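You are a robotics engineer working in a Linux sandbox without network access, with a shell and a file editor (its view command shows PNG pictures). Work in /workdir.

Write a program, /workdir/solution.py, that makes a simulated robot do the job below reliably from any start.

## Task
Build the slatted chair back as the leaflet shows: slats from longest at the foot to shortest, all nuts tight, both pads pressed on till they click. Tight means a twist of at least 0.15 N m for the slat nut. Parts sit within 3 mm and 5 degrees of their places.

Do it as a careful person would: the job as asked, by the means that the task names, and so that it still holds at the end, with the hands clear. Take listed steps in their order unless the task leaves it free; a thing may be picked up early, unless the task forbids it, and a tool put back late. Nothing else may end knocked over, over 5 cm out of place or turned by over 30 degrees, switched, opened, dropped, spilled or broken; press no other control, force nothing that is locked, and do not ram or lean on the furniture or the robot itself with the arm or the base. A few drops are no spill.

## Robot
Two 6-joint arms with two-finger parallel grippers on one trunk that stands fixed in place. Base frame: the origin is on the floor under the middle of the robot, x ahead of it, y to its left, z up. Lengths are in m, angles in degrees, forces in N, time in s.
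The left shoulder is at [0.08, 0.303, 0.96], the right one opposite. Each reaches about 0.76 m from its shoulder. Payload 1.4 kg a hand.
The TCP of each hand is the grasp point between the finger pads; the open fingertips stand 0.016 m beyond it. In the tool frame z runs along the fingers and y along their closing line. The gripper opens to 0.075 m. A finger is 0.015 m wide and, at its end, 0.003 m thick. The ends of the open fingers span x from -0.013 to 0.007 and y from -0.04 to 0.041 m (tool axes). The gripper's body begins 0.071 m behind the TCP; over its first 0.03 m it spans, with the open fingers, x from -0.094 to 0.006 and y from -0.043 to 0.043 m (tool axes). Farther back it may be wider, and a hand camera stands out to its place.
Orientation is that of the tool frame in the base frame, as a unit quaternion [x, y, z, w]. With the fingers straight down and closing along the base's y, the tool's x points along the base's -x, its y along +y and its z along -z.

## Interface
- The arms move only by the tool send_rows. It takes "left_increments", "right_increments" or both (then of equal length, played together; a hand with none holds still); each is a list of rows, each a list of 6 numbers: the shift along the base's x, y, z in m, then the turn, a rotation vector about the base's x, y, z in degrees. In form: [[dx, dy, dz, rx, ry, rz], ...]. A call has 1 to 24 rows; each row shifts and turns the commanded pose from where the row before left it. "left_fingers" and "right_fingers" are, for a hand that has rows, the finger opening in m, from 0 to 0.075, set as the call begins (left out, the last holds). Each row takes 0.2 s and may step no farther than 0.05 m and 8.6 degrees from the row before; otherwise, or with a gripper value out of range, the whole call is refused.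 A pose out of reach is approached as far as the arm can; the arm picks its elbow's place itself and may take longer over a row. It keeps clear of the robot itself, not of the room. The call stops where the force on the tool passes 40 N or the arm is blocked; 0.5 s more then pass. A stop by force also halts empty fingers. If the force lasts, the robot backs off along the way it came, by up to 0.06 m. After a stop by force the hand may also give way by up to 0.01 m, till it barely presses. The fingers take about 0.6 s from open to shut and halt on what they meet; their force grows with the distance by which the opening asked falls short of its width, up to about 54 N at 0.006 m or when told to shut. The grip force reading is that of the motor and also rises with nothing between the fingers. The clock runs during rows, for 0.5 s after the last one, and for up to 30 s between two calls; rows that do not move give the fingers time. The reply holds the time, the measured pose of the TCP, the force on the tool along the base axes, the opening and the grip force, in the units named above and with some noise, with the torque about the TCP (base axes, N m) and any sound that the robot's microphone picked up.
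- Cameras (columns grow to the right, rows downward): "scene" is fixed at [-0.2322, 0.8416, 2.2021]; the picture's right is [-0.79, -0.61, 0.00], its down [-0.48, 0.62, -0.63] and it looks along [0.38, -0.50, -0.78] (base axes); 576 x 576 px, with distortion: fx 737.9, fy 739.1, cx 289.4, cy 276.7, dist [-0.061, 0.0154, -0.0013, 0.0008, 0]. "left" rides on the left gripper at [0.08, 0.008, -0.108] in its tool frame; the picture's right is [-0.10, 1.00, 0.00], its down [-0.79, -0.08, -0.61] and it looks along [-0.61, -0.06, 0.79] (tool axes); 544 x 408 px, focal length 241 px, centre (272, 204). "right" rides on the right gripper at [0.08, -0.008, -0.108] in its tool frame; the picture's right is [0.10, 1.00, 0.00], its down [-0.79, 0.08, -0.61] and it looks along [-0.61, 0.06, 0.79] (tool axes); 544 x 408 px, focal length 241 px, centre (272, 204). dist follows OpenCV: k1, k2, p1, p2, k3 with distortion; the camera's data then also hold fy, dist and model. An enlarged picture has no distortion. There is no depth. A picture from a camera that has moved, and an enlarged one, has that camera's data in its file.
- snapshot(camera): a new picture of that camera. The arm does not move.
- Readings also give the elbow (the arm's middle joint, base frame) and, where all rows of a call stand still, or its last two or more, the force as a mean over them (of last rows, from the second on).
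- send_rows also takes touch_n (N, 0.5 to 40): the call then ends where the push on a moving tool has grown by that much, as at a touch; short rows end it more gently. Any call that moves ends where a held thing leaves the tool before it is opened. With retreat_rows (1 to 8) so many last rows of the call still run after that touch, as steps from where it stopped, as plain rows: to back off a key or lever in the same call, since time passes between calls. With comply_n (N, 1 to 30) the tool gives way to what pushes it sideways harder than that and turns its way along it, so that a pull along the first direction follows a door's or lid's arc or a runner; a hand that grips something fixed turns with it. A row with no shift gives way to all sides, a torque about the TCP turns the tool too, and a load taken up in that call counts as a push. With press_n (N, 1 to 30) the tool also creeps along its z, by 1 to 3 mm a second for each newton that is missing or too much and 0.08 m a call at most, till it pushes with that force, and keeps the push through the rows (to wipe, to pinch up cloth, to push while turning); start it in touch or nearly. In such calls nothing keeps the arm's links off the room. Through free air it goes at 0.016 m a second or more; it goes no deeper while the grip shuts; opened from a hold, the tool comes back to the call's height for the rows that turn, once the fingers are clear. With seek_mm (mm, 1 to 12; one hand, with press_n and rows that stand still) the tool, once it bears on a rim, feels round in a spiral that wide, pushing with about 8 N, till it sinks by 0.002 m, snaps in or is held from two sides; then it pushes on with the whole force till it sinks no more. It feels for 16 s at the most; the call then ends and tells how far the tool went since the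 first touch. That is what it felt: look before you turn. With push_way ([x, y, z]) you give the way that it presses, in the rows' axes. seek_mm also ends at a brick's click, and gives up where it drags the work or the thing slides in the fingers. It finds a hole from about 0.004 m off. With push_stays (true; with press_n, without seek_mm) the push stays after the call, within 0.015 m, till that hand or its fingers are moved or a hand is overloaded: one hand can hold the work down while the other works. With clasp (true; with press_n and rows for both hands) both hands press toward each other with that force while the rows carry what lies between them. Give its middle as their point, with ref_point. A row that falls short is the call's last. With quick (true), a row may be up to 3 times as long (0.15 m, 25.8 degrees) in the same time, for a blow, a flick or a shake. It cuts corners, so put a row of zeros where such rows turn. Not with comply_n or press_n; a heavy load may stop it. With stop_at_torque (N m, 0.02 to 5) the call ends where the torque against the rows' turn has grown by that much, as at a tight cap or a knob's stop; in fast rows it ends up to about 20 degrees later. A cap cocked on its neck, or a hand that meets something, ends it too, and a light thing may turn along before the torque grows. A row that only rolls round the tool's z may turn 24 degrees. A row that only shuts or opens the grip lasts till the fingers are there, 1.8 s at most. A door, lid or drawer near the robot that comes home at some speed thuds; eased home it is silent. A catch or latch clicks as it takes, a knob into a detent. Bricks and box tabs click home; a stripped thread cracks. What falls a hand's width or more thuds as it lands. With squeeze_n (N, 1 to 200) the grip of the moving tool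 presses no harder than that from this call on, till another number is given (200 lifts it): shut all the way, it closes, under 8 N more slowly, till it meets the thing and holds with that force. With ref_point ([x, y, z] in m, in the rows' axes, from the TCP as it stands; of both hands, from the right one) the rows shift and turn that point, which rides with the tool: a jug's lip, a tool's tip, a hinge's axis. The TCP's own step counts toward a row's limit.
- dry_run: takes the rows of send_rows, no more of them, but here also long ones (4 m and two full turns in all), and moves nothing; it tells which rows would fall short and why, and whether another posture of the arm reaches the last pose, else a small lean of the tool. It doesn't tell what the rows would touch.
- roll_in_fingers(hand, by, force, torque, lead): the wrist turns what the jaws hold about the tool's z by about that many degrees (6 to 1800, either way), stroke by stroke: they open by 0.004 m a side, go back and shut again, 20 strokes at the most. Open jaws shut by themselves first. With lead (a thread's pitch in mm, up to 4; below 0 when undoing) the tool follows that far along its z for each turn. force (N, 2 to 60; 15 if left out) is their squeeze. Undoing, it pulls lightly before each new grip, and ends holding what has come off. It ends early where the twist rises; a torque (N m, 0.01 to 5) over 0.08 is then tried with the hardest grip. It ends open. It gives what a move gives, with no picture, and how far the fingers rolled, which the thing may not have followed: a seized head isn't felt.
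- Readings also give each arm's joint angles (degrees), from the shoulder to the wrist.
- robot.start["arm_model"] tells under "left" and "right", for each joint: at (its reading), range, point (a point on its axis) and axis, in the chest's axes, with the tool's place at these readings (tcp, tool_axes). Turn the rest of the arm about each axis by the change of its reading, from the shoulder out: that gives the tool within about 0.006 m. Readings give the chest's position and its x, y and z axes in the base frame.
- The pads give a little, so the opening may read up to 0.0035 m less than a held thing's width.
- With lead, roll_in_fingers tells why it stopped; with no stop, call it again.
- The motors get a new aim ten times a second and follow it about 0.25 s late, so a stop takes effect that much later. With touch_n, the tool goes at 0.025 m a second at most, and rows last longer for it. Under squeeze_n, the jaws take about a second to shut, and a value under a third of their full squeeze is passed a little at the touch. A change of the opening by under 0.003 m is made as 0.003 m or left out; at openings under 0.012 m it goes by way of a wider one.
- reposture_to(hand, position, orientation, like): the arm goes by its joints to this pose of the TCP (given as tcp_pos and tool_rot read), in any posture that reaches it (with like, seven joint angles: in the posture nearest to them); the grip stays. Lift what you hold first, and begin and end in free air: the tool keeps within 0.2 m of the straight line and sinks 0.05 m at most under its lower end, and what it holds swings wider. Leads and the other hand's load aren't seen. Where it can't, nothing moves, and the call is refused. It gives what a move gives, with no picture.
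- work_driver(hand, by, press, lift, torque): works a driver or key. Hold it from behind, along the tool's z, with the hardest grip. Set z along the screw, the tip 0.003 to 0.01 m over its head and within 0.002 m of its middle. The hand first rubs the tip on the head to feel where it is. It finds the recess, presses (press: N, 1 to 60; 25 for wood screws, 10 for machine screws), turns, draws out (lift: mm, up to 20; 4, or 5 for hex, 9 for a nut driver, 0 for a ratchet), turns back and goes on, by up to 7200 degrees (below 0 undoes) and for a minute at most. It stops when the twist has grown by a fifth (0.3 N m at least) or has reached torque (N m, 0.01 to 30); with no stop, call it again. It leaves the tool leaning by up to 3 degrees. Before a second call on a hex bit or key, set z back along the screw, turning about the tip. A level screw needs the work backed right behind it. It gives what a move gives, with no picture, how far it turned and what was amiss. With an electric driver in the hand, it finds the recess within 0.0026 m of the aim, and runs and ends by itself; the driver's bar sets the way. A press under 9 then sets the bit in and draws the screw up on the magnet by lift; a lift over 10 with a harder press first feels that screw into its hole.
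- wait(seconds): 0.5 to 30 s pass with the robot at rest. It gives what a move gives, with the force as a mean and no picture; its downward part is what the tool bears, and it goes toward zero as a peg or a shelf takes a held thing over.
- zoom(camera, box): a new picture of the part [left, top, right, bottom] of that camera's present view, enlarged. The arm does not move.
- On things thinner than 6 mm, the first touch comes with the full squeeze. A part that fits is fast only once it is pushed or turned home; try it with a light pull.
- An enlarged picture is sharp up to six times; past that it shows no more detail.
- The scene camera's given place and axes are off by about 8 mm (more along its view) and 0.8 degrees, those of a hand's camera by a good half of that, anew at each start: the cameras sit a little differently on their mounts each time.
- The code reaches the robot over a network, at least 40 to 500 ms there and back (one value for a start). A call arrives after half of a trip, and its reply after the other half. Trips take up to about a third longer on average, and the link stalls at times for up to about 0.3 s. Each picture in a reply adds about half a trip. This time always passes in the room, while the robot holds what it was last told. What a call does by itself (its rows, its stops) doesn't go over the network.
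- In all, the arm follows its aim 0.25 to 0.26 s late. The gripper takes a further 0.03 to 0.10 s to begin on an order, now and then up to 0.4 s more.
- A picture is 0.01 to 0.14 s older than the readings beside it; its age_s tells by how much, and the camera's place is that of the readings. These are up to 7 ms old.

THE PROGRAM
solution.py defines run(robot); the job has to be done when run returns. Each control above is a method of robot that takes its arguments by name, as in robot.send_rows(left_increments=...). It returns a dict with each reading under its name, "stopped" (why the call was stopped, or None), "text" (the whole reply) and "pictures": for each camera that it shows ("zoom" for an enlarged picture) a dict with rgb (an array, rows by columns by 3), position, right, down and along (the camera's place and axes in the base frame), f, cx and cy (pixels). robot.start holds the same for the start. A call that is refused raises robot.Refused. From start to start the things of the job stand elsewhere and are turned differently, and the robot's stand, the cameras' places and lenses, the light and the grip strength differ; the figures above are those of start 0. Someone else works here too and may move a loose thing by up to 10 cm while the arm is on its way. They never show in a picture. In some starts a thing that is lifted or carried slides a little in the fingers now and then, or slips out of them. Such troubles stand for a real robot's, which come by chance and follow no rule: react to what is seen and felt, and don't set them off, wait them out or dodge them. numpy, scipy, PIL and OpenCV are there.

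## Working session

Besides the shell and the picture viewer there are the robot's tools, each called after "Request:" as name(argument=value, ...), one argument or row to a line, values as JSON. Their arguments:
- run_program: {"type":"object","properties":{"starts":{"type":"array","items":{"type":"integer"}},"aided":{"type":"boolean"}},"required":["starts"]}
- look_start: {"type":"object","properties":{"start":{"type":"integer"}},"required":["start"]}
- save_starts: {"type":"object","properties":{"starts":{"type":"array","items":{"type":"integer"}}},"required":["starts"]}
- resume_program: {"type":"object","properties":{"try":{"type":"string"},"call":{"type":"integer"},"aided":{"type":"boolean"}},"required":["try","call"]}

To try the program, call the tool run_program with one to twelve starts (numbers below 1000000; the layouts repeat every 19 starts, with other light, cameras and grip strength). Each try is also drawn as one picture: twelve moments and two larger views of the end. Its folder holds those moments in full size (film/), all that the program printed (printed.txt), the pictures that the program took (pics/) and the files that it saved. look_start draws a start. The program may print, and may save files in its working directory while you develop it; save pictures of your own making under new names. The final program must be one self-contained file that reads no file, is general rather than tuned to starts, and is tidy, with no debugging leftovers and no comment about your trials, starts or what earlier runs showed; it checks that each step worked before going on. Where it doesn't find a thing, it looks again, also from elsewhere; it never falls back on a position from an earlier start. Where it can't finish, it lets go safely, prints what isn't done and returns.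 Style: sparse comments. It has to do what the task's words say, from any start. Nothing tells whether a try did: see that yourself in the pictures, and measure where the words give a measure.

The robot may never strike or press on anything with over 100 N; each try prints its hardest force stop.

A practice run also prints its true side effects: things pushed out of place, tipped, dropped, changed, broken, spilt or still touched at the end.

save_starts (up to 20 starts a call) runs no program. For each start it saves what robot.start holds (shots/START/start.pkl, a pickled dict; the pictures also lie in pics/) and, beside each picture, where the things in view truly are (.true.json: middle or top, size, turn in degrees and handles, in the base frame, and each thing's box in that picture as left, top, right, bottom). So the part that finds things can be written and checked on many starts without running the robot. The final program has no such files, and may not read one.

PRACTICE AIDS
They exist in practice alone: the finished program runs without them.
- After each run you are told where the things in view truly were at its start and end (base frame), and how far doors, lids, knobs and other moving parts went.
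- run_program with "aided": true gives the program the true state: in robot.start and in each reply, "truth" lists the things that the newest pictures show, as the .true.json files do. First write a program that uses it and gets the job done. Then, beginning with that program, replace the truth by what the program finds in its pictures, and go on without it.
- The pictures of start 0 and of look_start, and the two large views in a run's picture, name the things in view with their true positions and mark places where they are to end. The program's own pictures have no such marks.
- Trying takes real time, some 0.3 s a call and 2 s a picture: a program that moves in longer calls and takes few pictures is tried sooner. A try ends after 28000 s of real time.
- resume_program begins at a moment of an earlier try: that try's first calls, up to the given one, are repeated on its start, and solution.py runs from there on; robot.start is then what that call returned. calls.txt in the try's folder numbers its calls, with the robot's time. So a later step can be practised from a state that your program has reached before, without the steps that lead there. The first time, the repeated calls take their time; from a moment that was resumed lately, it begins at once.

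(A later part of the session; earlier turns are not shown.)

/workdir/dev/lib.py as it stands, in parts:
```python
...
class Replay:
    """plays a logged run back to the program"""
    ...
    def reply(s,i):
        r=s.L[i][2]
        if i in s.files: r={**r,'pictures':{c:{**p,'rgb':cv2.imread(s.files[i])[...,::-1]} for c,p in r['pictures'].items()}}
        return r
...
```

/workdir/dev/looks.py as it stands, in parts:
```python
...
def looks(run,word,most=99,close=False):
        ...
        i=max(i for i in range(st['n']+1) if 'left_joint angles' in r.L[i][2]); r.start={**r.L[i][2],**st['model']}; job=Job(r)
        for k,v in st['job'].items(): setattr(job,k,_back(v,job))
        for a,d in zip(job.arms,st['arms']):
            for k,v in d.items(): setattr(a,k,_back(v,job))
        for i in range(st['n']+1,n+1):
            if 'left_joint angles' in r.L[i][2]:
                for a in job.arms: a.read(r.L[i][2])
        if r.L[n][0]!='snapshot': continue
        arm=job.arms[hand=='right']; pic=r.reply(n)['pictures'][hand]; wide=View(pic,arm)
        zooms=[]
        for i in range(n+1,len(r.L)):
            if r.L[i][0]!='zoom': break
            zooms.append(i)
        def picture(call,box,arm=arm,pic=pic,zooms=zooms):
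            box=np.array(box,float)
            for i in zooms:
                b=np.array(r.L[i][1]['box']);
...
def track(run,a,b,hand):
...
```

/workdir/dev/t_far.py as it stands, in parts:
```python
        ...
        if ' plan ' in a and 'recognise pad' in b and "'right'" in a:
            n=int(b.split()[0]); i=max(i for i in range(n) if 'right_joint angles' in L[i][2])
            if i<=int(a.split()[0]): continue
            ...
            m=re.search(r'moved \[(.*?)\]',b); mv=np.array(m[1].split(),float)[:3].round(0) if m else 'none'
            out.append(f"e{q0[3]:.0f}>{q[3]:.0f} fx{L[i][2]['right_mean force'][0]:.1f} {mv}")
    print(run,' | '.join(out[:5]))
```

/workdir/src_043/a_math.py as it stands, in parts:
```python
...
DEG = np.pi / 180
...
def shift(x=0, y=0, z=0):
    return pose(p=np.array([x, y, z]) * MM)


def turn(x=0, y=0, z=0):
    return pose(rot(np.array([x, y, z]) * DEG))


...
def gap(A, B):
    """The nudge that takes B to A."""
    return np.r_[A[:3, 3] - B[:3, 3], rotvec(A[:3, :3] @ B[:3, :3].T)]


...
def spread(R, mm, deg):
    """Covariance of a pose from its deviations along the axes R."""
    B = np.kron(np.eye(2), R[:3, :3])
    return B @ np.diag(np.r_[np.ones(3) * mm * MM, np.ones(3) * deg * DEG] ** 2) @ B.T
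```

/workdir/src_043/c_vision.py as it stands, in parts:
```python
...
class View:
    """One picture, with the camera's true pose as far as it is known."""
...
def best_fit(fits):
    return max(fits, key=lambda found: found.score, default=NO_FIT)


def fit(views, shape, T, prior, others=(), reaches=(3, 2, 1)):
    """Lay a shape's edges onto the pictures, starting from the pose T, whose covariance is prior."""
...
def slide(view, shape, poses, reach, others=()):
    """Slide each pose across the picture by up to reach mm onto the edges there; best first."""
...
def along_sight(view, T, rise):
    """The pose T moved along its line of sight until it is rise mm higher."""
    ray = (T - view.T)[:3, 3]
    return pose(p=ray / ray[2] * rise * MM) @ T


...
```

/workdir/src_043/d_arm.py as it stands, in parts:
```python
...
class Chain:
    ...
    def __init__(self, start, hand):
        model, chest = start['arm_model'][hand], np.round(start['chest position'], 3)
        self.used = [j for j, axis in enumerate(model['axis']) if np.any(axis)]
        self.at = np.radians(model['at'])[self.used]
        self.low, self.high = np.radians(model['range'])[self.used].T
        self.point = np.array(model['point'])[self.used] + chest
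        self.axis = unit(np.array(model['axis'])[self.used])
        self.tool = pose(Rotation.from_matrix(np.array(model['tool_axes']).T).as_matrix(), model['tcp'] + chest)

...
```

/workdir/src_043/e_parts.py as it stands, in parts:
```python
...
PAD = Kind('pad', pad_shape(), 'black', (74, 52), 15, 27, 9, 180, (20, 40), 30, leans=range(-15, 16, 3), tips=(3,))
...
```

View /workdir/tmp/a.png

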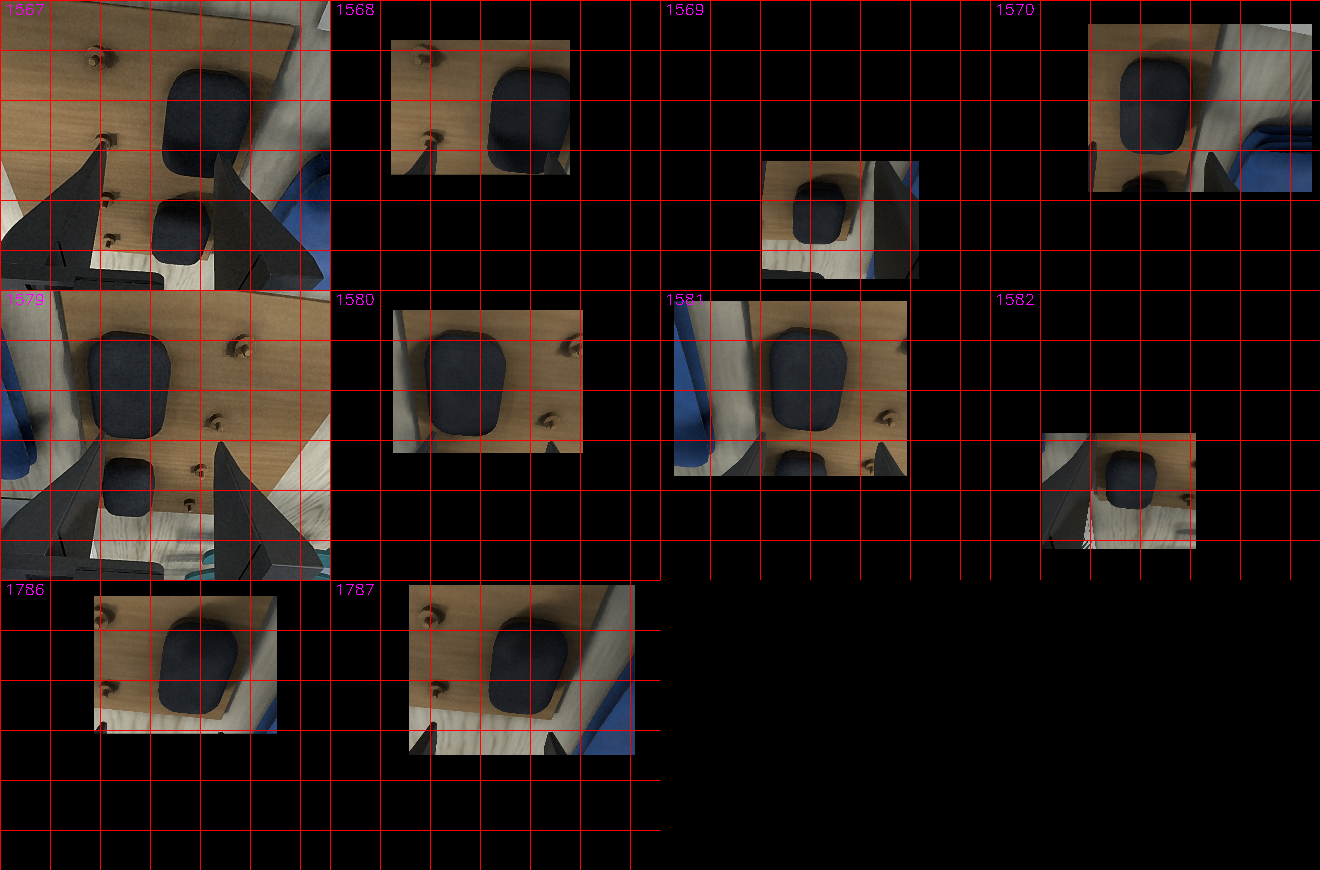

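```bash
cd /workdir/dev; awk '$1>=1783 && $1<=1789' ../runs/043_start68/trace.txt | cut -c1-150; sed -n '1783,1789p' ../runs/043_start68/calls.txt; python3 - <<'EOF'
from looks import *
r=Replay('43_68')
for calls,T in (([1567,1568,1570,1571],shift(566.7,-207,762)@turn(z=90)),([1579,1580,1581],shift(565,-327,762)@turn(z=90)),([1785,1786,1787],shift(565.6,-326.7,762.7)@turn(z=90))):
  for i,name,k,job,arm in track('43_68',calls[0],calls[-1],'right'):
    if i not in calls: continue
    p=next(iter(r.reply(i)['pictures'].values())); v=View(p,arm)
    G=slide(v,PAD.shape,[along_sight(v,T,z)@turn(z=y) for z in (-20,-10,0,10,20,30,40) for y in (-6,0,6)],50)[:5]
    f=best_fit(fit([v],PAD.shape,g,spread(np.eye(3),15,8),(),(5,3,1.5,1)) for g in G)
    print(i,name,'q',(arm.q/DEG).round(1),'%.2f'%f.score,gap(f.T,T)/UN, 'cam',p['position'].round(4))
for i in range(1782,1790):
    n,k,rep=r.L[i]; print(i,n,rep.get('right_joint angles'),rep.get('right_mean force'),rep.get('right_elbow'))
EOF
```

```text
1783 2523.4 recognise pad 0.86 n 192 [ 565.61 -326.66  762.77] yaw 90.1 slope 0.6 moved [ -4.39  -0.66   1.78  -0.01  -0.62 -14.94]
1783 2523.4 plan [ 565.61 -326.66  762.77] yaw 90.1 slope 0.6 cost 3.4 ('right', 'tool yaw -90 tilt 15 lean 1')
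1786 2530.4 recognise pad none at [ 565.61 -326.66  762.77] yaw 90.1 slope 0.6 best 0.54
1787 2530.4 recognise pad none at [ 572.   -332.    760.99] yaw 90.0 slope 0.0 best 0.54
1787 2530.4 TROUBLE in pick : the pad is not where it was
1787 2530.4 recover
1789 2536.4 ===== pad 2
1783 2524.3 s zoom
1784 2530.4 s send_rows
1785 2530.5 s snapshot
1786 2530.6 s zoom
1787 2531.4 s zoom
1788 2535.4 s send_rows
1789 2536.4 s send_rows
1567 snapshot q [ 4.8 69.  29.4 73.8 88.4 95.6] 0.85 [36.44  4.77 31.86 -1.63 -7.25 -0.09] cam [ 0.59 -0.13  0.95]
1568 zoom q [ 4.8 69.  29.4 73.8 88.4 95.6] 0.84 [32.4   5.15 28.13  0.74 -5.08  0.04] cam [ 0.59 -0.13  0.95]
1570 zoom q [ 4.8 69.  29.4 73.8 88.4 95.6] 0.85 [9.1  2.76 0.9  0.1  0.41 0.15] cam [ 0.59 -0.13  0.95]
1571 zoom q [ 4.8 69.  29.4 73.8 88.4 95.6] 0.87 [ 8.95  2.28  0.61 -0.15  0.73  0.16] cam [ 0.59 -0.13  0.95]
1579 snapshot q [ -0.8  67.   32.6  75.3  80.2 -90.7] 0.80 [20.61  0.99 11.03  7.97 -2.86  0.48] cam [ 0.6  -0.42  0.93]
1580 zoom q [ -0.8  67.   32.6  75.3  80.2 -90.7] 0.86 [16.79 -0.65  9.02 -0.05 -1.29 -0.4 ] cam [ 0.6  -0.42  0.93]
1581 zoom q [ -0.8  67.   32.6  75.3  80.2 -90.7] 0.86 [ 8.46 -0.59  0.26 -0.07  0.3  -0.42] cam [ 0.6  -0.42  0.93]
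1785 snapshot q [ -3.2  64.2  35.2  75.8 103.7  86.9] 0.87 [ 8.99 -2.1   0.86 -1.46 -0.56 -0.61] cam [ 0.58 -0.22  0.94]
1786 zoom q [ -3.2  64.2  35.2  75.8 103.7  86.9] 0.86 [ 6.19 -1.56 -1.05 -0.82  0.36 -0.45] cam [ 0.58 -0.22  0.94]
1787 zoom q [ -3.2  64.2  35.2  75.8 103.7  86.9] 0.86 [ 6.34 -1.47 -1.04 -0.8   0.3  -0.45] cam [ 0.58 -0.22  0.94]
1782 snapshot None None None
1783 zoom None None None
1784 send_rows [-3.2, 64.2, 0.0, 35.2, 75.8, 103.7, 86.9] [-4.33, 0.49, -0.8] [0.3169, -0.3139, 1.0749]
1785 snapshot None None None
1786 zoom None None None
1787 zoom None None None
1788 send_rows [-3.3, 64.3, 0.0, 34.7, 75.8, 103.7, 86.9] [-3.87, 0.3, -0.1] [0.3171, -0.315, 1.0749]
1789 send_rows [-3.3, 65.0, 0.0, 33.1, 76.0, 103.7, 87.0] [-4.7, 0.37, -0.54] [0.319, -0.3149, 1.0719]
```

```bash
cd /workdir; wc -l src/*.py; ls; ls dev | head -80
```

```text
   92 src/a_math.py
  233 src/b_shapes.py
  271 src/c_vision.py
  287 src/d_arm.py
  226 src/e_parts.py
  179 src/f_job.py
  556 src/g_job.py
 1844 total
dev
pics
reg
runs
shots
solution.py
src
src_031
src_032
src_033
src_035
src_039
src_040
src_043
start0
tmp
build.py
cal12.py
calnew.py
calres.py
cmds.py
col.sh
dp.py
drv.py
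e1.py
e10.py
e11.py
e12.py
e13.py
e14.py
e15.py
e16.py
e17.py
e18.py
e19.py
e2.py
e20.py
e3.py
e4.py
e5.py
e6.py
e7.py
e8.py
e9.py
ed.py
errfit.py
errfit2.py
errfit3.py
fake.py
final.py
fitfinger.py
fitparts.py
fitparts2.py
fitspine.py
hts.py
jl.py
kin.py
lands.py
lib.py
lib0.py
looks.py
lz.py
mkreg.py
mont.py
multi.py
nuts.py
prof.py
rec.py
rp.py
same.py
scores.py
sfm.py
slides.py
smoke.py
state.py
stuck.py
t1.py
t10.py
t2.py
t3.py
t4.py
t5.py
t6.py
t7.py
t8.py
t9.py
t_far.py
t_grip.py
t_ov.py
t_reg.py
t_show.py
t_slats.py
t_teal.py
t_tilt.py
t_tilt2.py
t_tilt3.py
```

```bash
cd /workdir; cat src/f_job.py
```

```text
CLEAR = 78


def outline(T, length, width):
    return move(T, ring(length, width, 1, 10, n=2) * MM)


class Bench:
    """Moves the hands over the table and keeps track of what stands on it."""

    def __init__(self, robot):
        self.link = Link(robot)
        self.arms = self.left, self.right = self.link.arms
        self.spine, self.origin, self.table, self.fitted = None, None, .74, {}
        self.lost, self.last_seen = False, None

    def things(self, but=None):
        """The spine and what is on it, as shapes with their poses."""
        parts = [(step.kind.shape, self.spine @ T) for step, T in self.fitted.items() if step is not but]
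        return [(SPINE.shape, self.spine)] + parts

    def on_table(self, T):
        return pose(p=[*T[:2, 3], self.table]) @ turn(z=heading(T))

    def over_assembly(self, P):
        """Whether any of the world points P lies over the rectangle that the assembly spans."""
        corners = np.vstack([move(inv(self.spine) @ T, shape.P[::4])[:, :2] for shape, T in self.things()])
        P = move(inv(self.spine), P)[..., :2]
        return ((P > corners.min(0)) & (P < corners.max(0))).all(-1).any()

    def raised(self, arm, T):
        """The tool pose T at a height where the hand and its load pass over everything, drawn in if need be."""
        lowest = (T @ shift(z=16))[2, 3] - 3 * MM
        if arm.held:
            lowest = min(lowest, (T @ arm.grip)[2, 3])
        clear = CLEAR + 12 * bool(arm.held) + 16 * any(step.kind is PAD for step in self.fitted)
        T = pose(p=UP * max(0, self.table + clear * MM - lowest)) @ T
        inward = unit(np.r_[arm.chain.point[0, :2] - T[:2, 3], 0])
        return next((U for d in range(0, 80, 4) if arm.joints(U := pose(p=inward * d * MM) @ T) is not None), T)

    def go(self, arm, *poses, **options):
        arrived = arm.go(*poses, **options)
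        if arm.held and arm.width < arm.held.size[1] - 8:
            name, arm.held, self.last_seen = arm.held.name, None, arm.tool()[:2, 3]
            raise Trouble(f'the {name} slipped out of the {arm.name} hand')
        if not arrived:
            raise Trouble(f'the {arm.name} arm was stopped on its way')

    def rise(self, arm, still=0, **options):
        here = arm.tool()
        high, halfway = self.raised(arm, here), shift(z=18) @ here
        if high[2, 3] > here[2, 3] + 6 * MM:
            poses = [halfway, high] if high[2, 3] > halfway[2, 3] and arm.joints(halfway) is not None else [high]
            self.go(arm, *poses, still=still, **options)
        if arm.astray:
            arm.reset()

    def travel(self, arm, T, still=5, **options):
        other = self.arms[arm is self.left]
        if norm((other.tool() - T)[:2, 3]) < .36 or other.tool()[1, 3] * other.side < .22:
            self.park(other)
        self.rise(arm)
        self.go(arm, self.raised(arm, T), still=still, **options)

    def park(self, arm):
        self.rise(arm)
        self.go(arm, pose(p=[.22, .58 * arm.side, np.clip(arm.tool()[2, 3], .88, .93)]) @ down(50 * arm.side), still=0)

    def look_over(self, arm, points, heights=(.17,), **options):
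        """A wide picture from high up, with the points as clear of the fingers as can be; None if out of reach."""
        choices, middle = [], points.mean(0)
        for yaw, tilt, lean in itertools.product(range(-90, 91, 45), (0, 10, 20), (-8, 0, 8)):
            R = down(yaw, tilt, lean)
            eye = R @ arm.eye
            ray = eye[:3, :3] @ [0, -.42, 1]
            for height, back in itertools.product(heights, (0, .04, .08, .14)):
                p = middle - eye[:3, 3] + ray * (self.table + height + eye[2, 3] - middle[2]) / ray[2]
                T = pose(p=p + back * unit(np.r_[arm.chain.point[0, :2] - p[:2], 0])) @ R
                P = move(inv(T @ arm.eye), points)
                worst = np.maximum(np.abs(P[:, 0]) / P[:, 2], np.abs(P[:, 1] / P[:, 2] + .44) / .34).max()
                choices.append((max(worst, .85) + abs(yaw) / 900 + abs(lean) / 200 + tilt / 400 + back + height, T))
        for _, T in sorted(choices, key=lambda choice: choice[0]):
            if T[0, 3] > .2 and arm.joints(T, margin=4) is not None:
                self.travel(arm, T, **options)
                return arm.snapshot()
        return None

    def search_spine(self, arm, **options):
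        spots = [(.41, 0), (.48, .04), (.34, .04), (.41, -.1), (.41, .12), (.54, 0), (.27, 0)]
        places = [self.spine] * (self.spine is not None) + [pose(p=[*spot, self.table]) @ turn(z=90) for spot in spots]
        for place in places:
            view = self.look_over(arm, outline(place, 400, 130), **options)
            if found := view and find_spine(view, self.table):
                return view, found
        raise Trouble('the spine is not to be seen')

    def calibrate(self):
        self.park(self.left)
        self.park(self.right)
        calibration = None
        for arm in self.arms:
            arm.errors = Arm.USUAL.copy()
        for arm in self.arms:
            view, found = self.search_spine(arm, fingers=40)
            calibration = calibration or Calibration(self.arms, found.T)
            calibration.add(arm, view, found)
            self.spine, self.table = calibration.spine, calibration.spine[2, 3]
            views, candidates = [], self.viewpoints(arm)
            while candidates and len(views) < 16 and calibration.count(arm) < 11:
                doubts = [calibration.doubt(arm, q) for q in candidates]
                k = int(np.argmax([np.linalg.slogdet(P + spread(np.eye(3), .5, .12))[1] for P in doubts]))
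                self.go(arm, arm.tool(candidates.pop(k)), still=5)
                view, P = arm.snapshot(), doubts[k] + spread(np.eye(3), 1, .3)
                views.append(view)
                guess = slide(view, SPINE.shape, [calibration.spine], min(30, 3 * np.trace(P[:3, :3]) ** .5 / MM))
                found = fit([view], SPINE.shape, (guess or [calibration.spine])[0], 4 * P, (), (8, 5, 3, 2, 1))
                if found := found if found.score > .62 else find_spine(view, self.table):
                    calibration.add(arm, view, found)
            if calibration.count(arm) < 8:
                raise Trouble('the views of the spine do not agree')
            fit_fingers(arm, [arm.zoom(view, (arm.tool() @ shift(z=4))[:3, 3], 30)] + views)
        self.spine, self.table = calibration.spine, calibration.spine[2, 3]
        self.origin = self.spine[:2, 3].copy()

    def viewpoints(self, arm):
        """Joint angles of many different poses from which the camera sees most of the spine."""
        random, found = np.random.default_rng(1), []
        landmarks = move(self.spine, np.c_[np.r_[POSTS, -160], np.zeros(5), np.full(5, 20)] * MM)
        for _ in range(4000):
            offset = random.uniform([-.2, -.12, .115], [.02, .3, .19]) * [1, arm.side, 1]
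            T = pose(p=self.spine[:3, 3] + offset) @ down(*random.uniform([-110, -12, -10], [110, 28, 10]))
            P = move(inv(T @ arm.eye), landmarks)
            in_sight = (np.abs(P[:, 0]) < P[:, 2]) & (P[:, 1] > -.72 * P[:, 2]) & (P[:, 1] < 0)
            if in_sight.sum() > 3 and T[0, 3] > .22 and (q := arm.joints(T, margin=4)) is not None:
                found.append(q)
            if len(found) == 50:
                break
        return found

    def see_spine(self, arm, views, reaches=(4, 30), loose=(), but=None):
        """Take the spine's pose afresh from these pictures: by its own edges, or else with all that is on it."""
        loose = list(loose) + ([(arm.held.shape, arm.tool() @ arm.grip)] if arm.held else [])
        whole = Group([(shape, inv(self.spine) @ T) for shape, T in self.things(but)])
        flat, ways = self.on_table(self.spine), ((SPINE.shape, self.things(but)[1:] + loose), (whole, loose))
        for reach, count, (shape, others) in itertools.product(reaches, (80, 40), ways):
            turned = [flat @ turn(z=yaw) for yaw in (range(-9, 10, 3) if reach < 50 else range(-24, 25, 4))]
            guesses = [flat] if reach < 5 else slide(views[0], shape, turned, reach, others)[:3]
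            prior = spread(np.eye(3), np.array([reach, reach, 2]), np.array([.4, .4, reach / 4]))
            found = best_fit(fit(views, shape, self.on_table(T), prior, others, (9,) * (reach > 50) + (5, 3, 1.5, 1))
                             for T in guesses)
            if found.count > count and found.score > (.7 if count < 80 else .55 if reach < 5 else .62):
                self.spine, self.lost = found.T, False
                return
        self.lost = True
        raise Trouble('the spine is not where it was')

    def see_grip(self, arm, views):
        """Take the held part's pose in the fingers afresh from these pictures."""
        kind, tool, found = arm.held, arm.tool(), NO_FIT
        views, spins = views if kind in SLATS else views[-1:], (0, -15, 15) if kind is NUT else (0,)
        near = [arm.grip] + [shift(x, 0, z) @ arm.grip for x in (-4, 4) for z in (-5, 5) if kind is PAD]
        slid = [shift(x, 0, z) @ arm.first_grip for x in (-4, 4) for z in (0, 5, 10, 15)]
        swung = [shift(z=8) @ turn(roll, swing) @ shift(z=-8) @ arm.first_grip
                 for roll in range(-20, 21, 10) for swing in range(-36, 37, 6)]
        for grips in (near, slid, swung):
            reach, sway = (22, (6, 8)) if grips is swung else (8, (2, 1.5 if kind is PAD else 8))
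            prior = spread(tool, np.array([4, .8, 4]), np.array([*sway, 10 if kind is NUT else 1.5]))
            guesses = [tool @ grip @ turn(z=spin) for grip in grips for spin in spins]
            guesses = guesses * (grips is not swung) + slide(views[-1], kind.shape, guesses, reach)[:reach // 5]
            best = best_fit(fit(views, kind.shape, guess, prior, self.things(), (4, 2.5, 1.5, 1)) for guess in guesses)
            found = best if best.score > found.score + .03 else found
            if found.score > (.76 if kind is PAD else .68):
                break
        if found.score < .5:
            raise Trouble(f'the {kind.name} is not to be seen in the {arm.name} hand')
        spin = round(heading(inv(found.T) @ tool @ arm.grip) / kind.period) * kind.period
        arm.grip = inv(tool) @ found.T @ turn(z=spin)
```

```bash
cd /workdir; cat src/g_job.py
```

```text
STIFF, TIGHT = .13, .3  # N m


def cheapest(options):
    return min(options, key=lambda option: option[0], default=(np.inf, None, None))


def righted(grip):
    """The attitude of the tool in which a part with this grip stands most nearly upright."""
    normal = grip[:3, 2]
    tilt = np.arctan2(-normal[0], -normal[2]) / DEG
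    return down(0, np.clip(tilt, -15, 26), np.clip(np.arcsin(normal[1]) / DEG, -18, 18))


class Job(Bench):
    """Works through the leaflet."""

    def __init__(self, robot):
        super().__init__(robot)
        self.steps, self.done = leaflet(), set()
        self.waiting, self.shunned, self.balked, self.failures = {}, [], [], 0
        self.random = np.random.default_rng(0)

    def seat(self, step):
        return self.spine @ self.fitted.get(step.base, np.eye(4)) @ step.seat

    def holding(self, arm, T, width, margin, but=None):
        """The effort of the tool pose T, unless the hand would touch the assembly there."""
        effort = arm.effort(T, margin)
        if effort < np.inf:
            points = move(shift(z=1.5) @ T, hand_points(width))
            if any(shape.touches(move(inv(U), points), .3) for shape, U in self.things(but)):
                return np.inf
        return effort

    def placing(self, arm, kind, grip, place, margin=2):
        """The easiest way to put a held part at place: its effort and the part's pose."""
        options = []
        for yaw in range(0, 360, kind.period):
            T = place @ turn(z=yaw) @ inv(grip)
            effort = self.holding(arm, T, kind.width(grip) + 8, margin)
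            if effort < np.inf:
                effort += arm.effort(shift(z=25) @ T, margin)
            options.append((effort, place @ turn(z=yaw)))
        return cheapest(options)

    def seating(self, arm, step, grip, margin=2):
        return self.placing(arm, step.kind, grip, self.seat(step), margin)

    def best_pick(self, kind, T, then, view=None, limit=np.inf):
        """The cheapest way to take a part at T, with then(arm, grip) for what follows: cost, arm, tool pose, grip."""
        best = limit, None, None, None
        grips = [(cost + self.misgiving(tool), tool, grip) for cost, tool, grip in kind.grips(T, self.table)]
        for (cost, tool, grip), arm in itertools.product(sorted(grips, key=lambda entry: entry[0]), self.arms):
            opening = kind.width(grip) + 16
            if cost < best[0]:
                cost += self.holding(arm, tool, opening, 1)
            if cost < best[0] and view:
                cost += 8 * self.crowding(view, kind, T, tool, opening)
            if cost < best[0]:
                best = cheapest([best, (cost + then(arm, grip), arm, tool, grip)])
        return best

    def direct_pick(self, step, T, view=None, limit=np.inf):
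        return self.best_pick(step.kind, T, lambda arm, grip: 2 * self.seating(arm, step, grip)[0], view, limit)

    def misgiving(self, tool):
        """After failures, a cost that steers the hand to other grips."""
        alike = sum((T[:3, 1] @ tool[:3, 1]) ** 2 for T in self.balked if norm((T - tool)[:2, 3]) < .025)
        return 9 * alike + self.failures * self.random.random()

    def crowding(self, view, kind, T, tool, opening):
        """How much of the room that the fingertips need is not seen to be free."""
        room = [(x, side * (opening / 2 + y), 16) for side in (-1, 1) for x in (-8, 0, 8) for y in (-3, 1, 5)]
        P = move(tool, np.array(room) * MM)
        (table, seen), (board, _) = view.probe('table', P), view.probe('board', P)
        taken = 1 - np.maximum(table, board * (P[:, 2] > self.table + 10 * MM))
        seen &= ~view.hidden(P, [(kind.shape, T)])
        return np.where(seen, taken, .1).mean()

    def onward(self, step):
        """The places where the part can wait, each with the cost of taking it from there to its seat."""
        found = []
        for rest in () if self.waiting else step.rests:
            T, corners = self.spine @ rest, ring(*step.kind.size, min(step.kind.size) / 4, 5) * MM
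            if not any(shape.touches(move(inv(U) @ T, corners), 1) for shape, U in self.things()):
                cost, arm, *_ = self.direct_pick(step, T, limit=9)
                found += [(cost, rest)] if arm else []
        return found

    def relaying(self, arm, step, grip, onward, margin=2):
        return cheapest((cost + effort, inv(self.spine) @ T) for cost, rest in onward
                        for effort, T in [self.placing(arm, step.kind, grip, self.spine @ rest, margin)])

    def plan(self, step, T, view):
        """The best hand and grip for a part at T, with a change of grip on the way if that is needed."""
        def by_a_rest(arm, grip):
            return 5 + self.relaying(arm, step, grip, onward)[0]

        def by_the_table(arm, grip):
            return 15 + slope(righted(grip) @ grip) / 4
        best = self.direct_pick(step, T, view)
        if best[0] > 9:
            onward = self.onward(step)
            best = cheapest([best, self.best_pick(step.kind, T, by_a_rest, view)])
        if best[0] > 18:
            best = cheapest([best, self.best_pick(step.kind, T, by_the_table, view)])
        return best

    def parts_in(self, arm, wide, kind, glimpsed=None):
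        """Yields the loose parts of this kind in a wide picture just taken; those half in sight go to glimpsed."""
        kinds = [SPINE] + [step.kind for step in self.fitted]
        layers = [(shape, T, other.colour == kind.colour) for other, (shape, T) in zip(kinds, self.things())]
        taken = [T for _, T, alike in layers[1:] if alike] + self.shunned
        guesses, tumbled = patches(wide, kind, self.table, 10, wide.paint(layers)), []
        if kind in SLATS:
            guesses = [centred(wide, kind, T, pitch) for pitch in (0, 13, -13) for T in guesses]
        higher = [along_sight(wide, T, SLAT_TOP - kind.rest) for T in guesses]
        guesses += [T for T in higher if self.over_assembly(T[:3, 3])]
        if self.last_seen is not None:
            guesses.sort(key=lambda T: norm(T[:2, 3] - self.last_seen))
        for T in guesses:
            found = None
            if any(norm((T - U)[:2, 3]) < .02 for U in taken):
                continue
            if colour_match(wide, kind, T, self.things(), 0) > (.35 if kind is NUT else .5):
                views = [wide, arm.zoom(wide, (T @ shift(z=8))[:3, 3], min(70, kind.size[0] + 10))]
                found = recognise(views, kind, T, 12, self.things(), fresh=True)
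            if found and all(norm((found.T - U)[:2, 3]) > .012 for U in taken):
                taken.append(found.T)
                if slope(found.T) < 30:
                    yield found.T
                else:
                    tumbled.append(found.T)
            elif glimpsed is not None and not wide.shows(outline(T, *kind.size)) and colour_match(wide, kind, T) > .5:
                glimpsed.append(T)
        yield from tumbled

    def sightings(self, kind):
        """Yields loose parts of this kind with the picture that shows them, looking farther and farther afield."""
        if kind in self.waiting:
            yield self.spine @ self.waiting.pop(kind), None
        side, size = (1, (340, 240)) if kind in SLATS else (-1, (200, 260))
        start = self.origin + [0, .33 * side] if self.last_seen is None else self.last_seen
        spots = [self.origin + [x, y] for x in (-.07, .1) for y in np.arange(-.45, .5, .18)]
        spots.sort(key=lambda spot: norm(spot - start))
        areas, followed = [outline(pose(p=[*spot, self.table]), *size) for spot in [start] + spots], []
        while areas:
            area, glimpsed = areas.pop(0), []
            arm = self.arms[int(area[:, 1].mean() < 0)]
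            wide = self.look_over(arm, area, (.17, .22, .27), fingers=0)
            for T in self.parts_in(arm, wide, kind, glimpsed) if wide else ():
                yield T, wide
            for T in glimpsed[1::-1]:
                if all(norm((T - U)[:2, 3]) > .05 for U in followed):
                    followed.append(T)
                    areas.insert(0, outline(T, *np.add(kind.size, 50)))

    def pick(self, step):
        kind = step.kind
        for T, view in self.sightings(kind):
            _, arm, tool, grip = self.plan(step, T, view)
            if arm:
                break
        else:
            self.shunned.clear()
            raise Trouble(f'no {kind.name} is to be seen within reach')
        if kind in SLATS and self.balked and (neighbour := self.neighbour(step, T)):
            return self.pick(neighbour)
        for _ in range(4):
            self.travel(arm, tool, fingers=kind.width(grip) + 16)
            looker, views = arm, arm.look((T @ shift(z=8))[:3, 3], min(55, kind.size[0] + 5))
            if self.over_assembly(T[:3, 3]):
                with contextlib.suppress(Trouble):
                    self.see_spine(arm, views[:1], (4,), [(kind.shape, T)])
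            found = recognise(views, kind, T, 8, self.things())
            parts = [found.T] if found else list(self.parts_in(arm, views[0], kind))
            if not parts:
                self.shunned.append(T)
                raise Trouble(f'the {kind.name} is not where it was')
            T = min(parts, key=lambda part: norm((part - T)[:2, 3]))
            _, arm, tool, grip = self.plan(step, T, views[0])
            if not arm:
                self.shunned.append(T)
                raise Trouble(f'there is no way to take the {kind.name}')
            if found and arm is looker and norm(gap(tool, arm.tool())[3:]) < 30 * DEG:
                break
        else:
            self.travel(arm, tool, fingers=kind.width(grip) + 16)
        self.last_seen = T[:2, 3]
        self.balked.append(tool)
        miss = self.grasp(arm, kind, tool, kind.width(grip))
        self.balked.pop()
        arm.held, self.last_seen = kind, None
        arm.grip = arm.first_grip = pose(p=miss * [1, 0, 1]) @ grip
        return arm

    def neighbour(self, step, T):
        """The step of a later slat that lies against the slat at T, if there is one."""
        arm = self.arms[int(T[1, 3] < 0)]
        wide = self.look_over(arm, outline(T, 300, 140), (.17, .22, .27), fingers=0)
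        for other in self.steps[self.steps.index(step) + 1:] if wide else ():
            if other.kind in SLATS and other.kind not in self.waiting:
                for U in self.parts_in(arm, wide, other.kind):
                    if np.abs(move(inv(U), (T @ shift(z=3))[:3, 3])[:2] / [.15, .05]).max() < 1:
                        return other
        return None

    def grasp(self, arm, kind, tool, width):
        """Shut the fingers with the tool at this pose; returns by how much it missed it, in its own axes."""
        above = shift(z=22) @ tool
        self.go(arm, above if arm.joints(above) is not None else self.raised(arm, tool), fingers=width + 16)
        self.go(arm, tool, speed=8, free=False)
        arm.settle(tool, 1.5)
        miss = (inv(arm.tool()) @ tool)[:3, 3]
        if miss[2] > (3.5 if kind in SLATS else 5.5) * MM:
            raise Trouble(f'the fingers do not get down beside the {kind.name}')
        arm.rest(2, fingers=0, squeeze_n=kind.squeeze)
        if not -5 < arm.width - width < 3:
            arm.rest(2, fingers=width + 16)
            raise Trouble(f'the fingers did not close on the {kind.name}')
        return miss

    def release(self, arm):
        arm.held = None
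        arm.rest(2, fingers=arm.width + 10)
        self.rise(arm, still=5)

    def pull_spine(self):
        """Draw the spine towards the robot, so that both hands reach its posts."""
        far = self.spine[0, 3] / MM - 322
        if far < 15:
            return
        way = outline(shift(-far / 2 - 30) @ self.spine, 380, far + 60)
        view = self.look_over(self.right, way) or self.right.snapshot()
        rim = move(self.spine, np.c_[np.r_[-170, -140, POSTS, 160], np.r_[-50, -50, [-28] * 5], np.zeros(7)] * MM)
        for far in np.arange(far, 0, -10):
            table, seen = view.probe('table', move(shift(-far - 12), rim))
            if seen.sum() > 3 and table[seen].mean() > .7:
                break
        options = []
        for x in POSTS[:3] + 40:
            T = self.spine @ shift(x)
            goal = shift(-far - 8) @ T
            options.append(self.best_pick(SPINE, T, lambda arm, grip: abs(x) / 30 + arm.effort(goal @ inv(grip), 1)))
        _, arm, tool, _ = cheapest(options)
        if not arm:
            raise Trouble('the spine is out of reach')
        hold = inv(self.spine) @ tool
        self.travel(arm, self.spine @ hold, fingers=75)
        self.see_spine(arm, [arm.snapshot()])
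        self.grasp(arm, SPINE, self.spine @ hold, SPINE.size[1])
        hold = inv(self.spine) @ arm.tool()
        self.go(arm, shift(-far - 8, 0, 2) @ self.spine @ hold, speed=10, free=False)
        self.spine = arm.tool() @ inv(hold)
        self.go(arm, arm.tool(), free=False)
        self.release(arm)
        self.see_spine(arm, [arm.snapshot()], (10, 30))

    def sight(self, arm, step):
        """Look at the held part and at what it is to go onto."""
        views = arm.look((arm.tool() @ arm.grip @ shift(z=3))[:3, 3], 45 if step.kind is PAD else 32)
        self.see_grip(arm, views)
        self.see_spine(arm, views)
        if step.base:
            others = self.things(step.base) + [(arm.held.shape, arm.tool() @ arm.grip)]
            prior = spread(self.spine, 1.5, np.array([1, 1, 2]))
            found = fit(views, step.base.kind.shape, self.spine @ self.fitted[step.base], prior, others)
            if found.score > .5:
                self.fitted[step.base] = inv(self.spine) @ found.T

    def lower(self, arm, T):
        """Set the held part down with the tool at T and let go; returns where it stands."""
        self.go(arm, shift(z=12) @ T)
        self.go(arm, shift(z=-1.5) @ T, speed=5, free=False)
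        place = arm.tool() @ arm.grip
        self.release(arm)
        return place

    def relay(self, arm, step, rest):
        """Put the part down on the assembly, from where a hand can take it better."""
        self.travel(arm, self.spine @ rest @ inv(arm.grip))
        self.sight(arm, step)
        self.waiting[step.kind] = inv(self.spine) @ self.lower(arm, self.spine @ rest @ inv(arm.grip))

    def put_down(self, arm):
        """Set the held part on a free spot of the table or of a board, as nearly upright as the hand can."""
        R, (length, width) = righted(arm.grip), arm.held.size
        drop = min(arm.held.shape.lowest(R @ arm.grip), move(R, hand_points(arm.width))[:, 2].min())
        room = np.mgrid[-length / 2 - 25:length / 2 + 26:5, -width / 2 - 30:width / 2 + 31:5, 0:1].reshape(3, -1).T * MM
        spots = list(itertools.product(np.arange(.28, .5, .02), np.arange(0, .62, .02) * arm.side, range(-90, 91, 30)))
        spots.sort(key=lambda spot: abs(norm(spot[:2] - arm.chain.point[0, :2]) - .33) + abs(spot[2]) / 3000)
        for middle in (.32, .5, .14):
            view = self.look_over(arm, outline(pose(p=[.35, middle * arm.side, self.table]), 200, 260), (.17, .22))
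            grounds = [('table', 0), ('bare board', 9)] if view else []
            for (ground, height), (x, y, yaw) in itertools.product(grounds, spots):
                place = pose(p=[x, y, self.table]) @ shift(z=height) @ turn(z=yaw)
                T, P = pose(p=-drop * UP) @ place @ R, move(place, room)
                if (np.prod(view.probe(ground, P), 0).min() > .4 and not self.over_assembly(P)
                        and self.holding(arm, T, arm.width + 30, 3) + arm.effort(shift(z=25) @ T, 3) < 2):
                    self.travel(arm, T)
                    self.last_seen = self.lower(arm, T)[:2, 3]
                    return
        raise Trouble(f'there is nowhere to put the {arm.held.name} down')

    def fetch(self, step):
        """Returns the hand that holds the part in such a way that it can seat it."""
        for _ in range(5):
            arm = next((arm for arm in self.arms if arm.held), None) or self.pick(step)
            self.rise(arm, still=4)
            self.see_grip(arm, arm.look((arm.tool() @ arm.grip)[:3, 3], 45 if step.kind is PAD else 32))
            if arm.held is step.kind and self.seating(arm, step, arm.grip, .5 + min(self.failures, 2))[0] < np.inf:
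                return arm
            owner = step if arm.held is step.kind else next(other for other in self.steps if other.kind is arm.held)
            cost, rest, *_ = self.relaying(arm, owner, arm.grip, self.onward(owner), 0)
            if cost < np.inf:
                self.relay(arm, owner, rest)
            else:
                self.put_down(arm)
        raise Trouble(f'no hand can bring the {step.kind.name} to its seat')

    def insert(self, arm, step):
        """Bring the held part over its post and lower it until it has gone on."""
        spin = inv(self.seat(step)) @ self.seating(arm, step, arm.grip, .5)[1]

        def place(above):
            return shift(z=step.travel + above) @ self.seat(step) @ spin

        def tool(above):
            return place(above) @ inv(arm.grip)

        def height():
            return (arm.tool() @ arm.grip - place(0))[2, 3] / MM
        self.travel(arm, tool(0))
        self.sight(arm, step)
        self.go(arm, tool(23), speed=16)
        hover, deeper = 4, 0
        for tries in range(10):
            self.go(arm, tool(hover + 8), speed=8)
            self.go(arm, tool(hover), speed=4, still=4, free=False)
            self.sight(arm, step)
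            if -3.3 < height() < deeper + 1.5 and hover < 8:
                hover += 2.5
                continue
            if height() > -3.3:
                ray = (arm.tool() @ arm.grip - arm.camera())[:3, 3]
                aside = shift(*self.random.uniform(-.6, .6, 2) * (tries > 3))
                felt = inv(arm.tool()) @ pose(p=-ray / ray[2] * deeper * MM) @ arm.tool() @ arm.grip
                arm.land(aside @ place(-.8), felt)
                arm.sink(place(-4), felt, 2.2, 2.5)
            self.go(arm, tool(-9), speed=3, free=False)
            self.sight(arm, step)
            deeper += .7 * (height() + (1.6 if step.kind is BUFFER else .2) - deeper)
            if not -3.3 < height() < 7:
                break
        if height() > -3.3:
            raise Trouble(f'the {step.kind.name} does not go on')
        if not step.proud:
            self.go(arm, tool(-step.travel - 3), speed=4, free=False)

    def sits(self, step, proud):
        """Look, if need be from several sides, whether the part sits at its seat or up to proud mm above it."""
        for look in range(3):
            arm = self.look_from(self.seat(step), look)
            views = arm.look((self.seat(step) @ shift(z=6))[:3, 3], 45 if step.kind is PAD else 32)
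            self.see_spine(arm, views, loose=[(step.kind.shape, self.seat(step) @ shift(z=proud))], but=step)
            found = recognise(views, step.kind, self.seat(step) @ shift(z=proud), 3 + 3 * look, self.things(step))
            for place in [self.seat(step) @ shift(z=z) for z in range(proud, -1, -2)] if found else []:
                off, ray = (found.T - place)[:3, 3], unit((place - views[0].T)[:3, 3])
                if (abs(off @ ray) < 10 * MM and norm(np.cross(off, ray)) < (2.3 + proud / 6) * MM
                        and slope(inv(place) @ found.T) < 4.5 + 1.5 * proud):
                    self.fitted[step] = inv(self.spine) @ pose(p=-(off @ ray) * ray) @ found.T
                    self.waiting.pop(step.kind, None)
                    return True
            if found:
                self.waiting[step.kind] = inv(self.spine) @ found.T
        return False

    def look_from(self, place, side):
        """Bring an open hand to where it sees the place aslant, from one of three sides; returns its arm."""
        options = []
        for arm, yaw, tilt in itertools.product(self.arms, range(-90, 91, 15), (0, 10, 20)):
            T = pose(p=[*place[:2, 3], self.table + .1]) @ down(yaw, tilt) @ shift(50 - 2.5 * tilt)
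            far = 15 * norm((arm.tool() - T)[:2, 3])
            options.append((arm.effort(T, 2) + abs(yaw - (0, 60, -60)[side]) / 15 + tilt / 10 + far, arm, T))
        _, arm, T = cheapest(options)
        self.travel(arm, T, fingers=75)
        return arm

    def at_nut(self, step, yaw, lift=0):
        return pose(p=self.seat(step)[:3, 3]) @ shift(z=6 + lift) @ down(yaw) @ shift(z=-16)

    def stroke(self, step):
        """The hand that turns the nut farthest in one go, and the yaws that it passes."""
        options = []
        for arm in self.arms:
            def reached(yaw):
                return all(arm.joints(self.at_nut(step, yaw, lift), margin=3) is not None for lift in (0, 12))
            x, y = self.seat(step)[:2, 3] - arm.chain.point[0, :2]
            for fine, yaws in itertools.groupby(np.arctan2(y, x) / DEG + np.arange(120, -121, -8), reached):
                yaws = np.array(list(yaws))
                if fine and len(yaws) > 8:
                    options.append((15 * norm((arm.tool() - self.seat(step))[:2, 3]) - len(yaws), arm, yaws[:-1]))
        if not options:
            raise Trouble('no hand can turn the nut')
        return cheapest(options)[1:]

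    def twist(self, arm, step, sweep, care):
        """Turn the gripped nut in strides, short ones for the first care degrees and wherever it gets stiff.

        Returns how far it went, up to sweep degrees, and the care that is left.
        """
        axis, start, angle, q = pose(p=self.seat(step)[:3, 3]), arm.tool(), 0, arm.q
        while angle < sweep:
            stride = min(4 if care > 0 else 12 if angle < 30 else 20, sweep - angle)
            angle, care = angle + stride, care - stride
            if (q := arm.joints(axis @ shift(z=-1 - angle / 250) @ turn(z=-angle) @ inv(axis) @ start, q)) is None:
                break
            way = np.clip((q - arm.q) / (.2 * DEG), -1, 1)
            way[1] = 1  # the shoulder always bears down, so that a nut not yet on its thread is not lifted
            if not arm.send([q + arm.bias + arm.lag * way], quick=True) or arm.width < 21:
                raise Trouble('the fingers came off the nut')
            care = 50 if arm.torque > STIFF else care
            if arm.torque > TIGHT:
                break
        return angle, care

    def tighten(self, step):
        """Screw the nut down stroke by stroke, until it stalls and then does so again in a fresh grip."""
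        (arm, yaws), care, stalled = self.stroke(step), 50 * bool(self.failures), False
        self.travel(arm, self.at_nut(step, yaws[0]), fingers=38)
        for _ in range(36):
            with contextlib.suppress(Trouble):
                self.see_spine(arm, [arm.snapshot()])
            if (arm.tool() - self.at_nut(step, 0))[2, 3] > 28 * MM:
                self.go(arm, self.at_nut(step, yaws[0], 22), speed=10)
            self.go(arm, self.at_nut(step, yaws[0]), speed=6, free=False)
            arm.settle(self.at_nut(step, yaws[0]), 1)
            arm.rest(1, fingers=0, squeeze_n=32)
            if not 21 < arm.width < 28:
                raise Trouble('the fingers did not close on the nut')
            angle, care = self.twist(arm, step, yaws[0] - yaws[-1], care)
            if stalled and arm.torque > TIGHT and angle < 60:
                self.release(arm)
                if self.sits(step, 0):
                    return
                raise Trouble('the nut sticks above its seat')
            stalled = arm.torque > TIGHT
            back = [self.at_nut(step, yaws[0] - short, 11) for short in (min(25, angle / 2), 0)]
            self.go(arm, shift(z=11) @ arm.tool(), *back,
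                    fingers=38, wait=2, speed=110, still=4, quick=True, free=False)
        raise Trouble('the nut does not get tight')

    def pointing(self, arm, spot):
        """The tool pose that sets the shut fingertips on a spot of the assembly."""
        options = []
        for yaw, tilt in itertools.product(range(-40, 41, 10), (0, 5, 10)):
            T = pose(p=(self.spine @ spot)[:3, 3]) @ down(yaw, tilt) @ shift(z=-16)
            options.append((abs(yaw) / 45 + (tilt / 10) ** 2 + arm.effort(T, 2) + arm.effort(shift(z=-45) @ T, 0), T))
        cost, T = cheapest(options)
        if cost == np.inf:
            raise Trouble(f'the {arm.name} hand does not reach')
        return T

    def touch(self, arm, spot):
        self.see_spine(arm, [arm.snapshot()])
        self.go(arm, shift(z=13) @ self.pointing(arm, spot))
        self.go(arm, shift(z=-3) @ self.pointing(arm, spot), speed=5, free=False)

    def click(self, step):
        """Press the pad home with the left hand while the right one keeps the spine from tipping."""
        pad = self.fitted[step] @ shift(z=29)
        bar = shift(POSTS[2] + 40, -12 * np.sign(pad[1, 3]), BAR_TOP)
        self.travel(self.right, self.pointing(self.right, bar), fingers=0)
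        self.touch(self.right, bar)
        self.right.press(18)
        self.go(self.left, shift(z=28) @ self.pointing(self.left, pad), fingers=0, still=5)
        self.touch(self.left, pad)
        self.left.press(34, until_click=True)
        self.go(self.left, shift(z=22) @ self.pointing(self.left, pad), still=0)
        self.rise(self.right)
        if not self.link.clicks:
            raise Trouble('the pad does not click')

    def mount(self, step):
        if step not in self.fitted:
            if step.under and not any(arm.held is step.kind for arm in self.arms):
                self.mount(step.under)
            arm = self.fetch(step)
            self.link.clicks = 0
            self.insert(arm, step)
            self.fitted[step] = inv(self.spine) @ self.seat(step)
            self.release(arm)
        if not self.sits(step, step.proud):
            del self.fitted[step]
            self.done.discard(step)
            self.last_seen = self.seat(step)[:2, 3]
            raise Trouble(f'the {step.kind.name} does not sit on its seat')
        if step.kind is NUT:
            self.tighten(step)
        if step.kind is PAD and not self.link.clicks:
            self.click(step)
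        self.done.add(step)

    def recover(self):
        """Get both hands clear and, if the spine was lost from sight, find it again."""
        for arm in self.arms:
            self.rise(arm) if arm.held else self.release(arm)
        if self.lost:
            arm = min(self.arms, key=lambda arm: (bool(arm.held), -arm.side * self.spine[1, 3]))
            for height in (.17, .25):
                with contextlib.suppress(Trouble):
                    view = self.look_over(arm, outline(self.spine, 400, 200), (height,)) or arm.snapshot()
                    return self.see_spine(arm, [view], (10, 30, 110))
            self.spine, self.lost = self.search_spine(arm)[1].T, False

    def attempt(self, action, *arguments):
        self.balked.clear()
        for self.failures in range(7):
            try:
                if self.failures:
                    self.recover()
                return action(*arguments)
            except Trouble as trouble:
                print(f'Trying again: {trouble}.')
        raise Trouble('it went wrong too often')

    def build(self):
        self.attempt(self.calibrate)
        self.attempt(self.pull_spine)
        for step in self.steps:
            self.attempt(self.mount, step)

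    def leave(self):
        """Put down whatever is still held, and draw both hands back."""
        for arm in self.arms:
            with contextlib.suppress(Trouble):
                if arm.held:
                    self.put_down(arm)
            with contextlib.suppress(Trouble):
                if arm.held:
                    arm.go(pose(p=UP * (self.table - arm.tool()[2, 3])) @ arm.tool(), speed=5, free=False, touch_n=8)
                self.release(arm)
                self.park(arm)


def run(robot):
    job = Job(robot)
    try:
        job.build()
    except Trouble as trouble:
        print(f'Giving up: {trouble}.')
    finally:
        job.leave()
        missing = [step.name for step in job.steps if step not in job.done]
        print(f'Not done: {", ".join(missing)}.' if missing else 'The chair back is built.')
```

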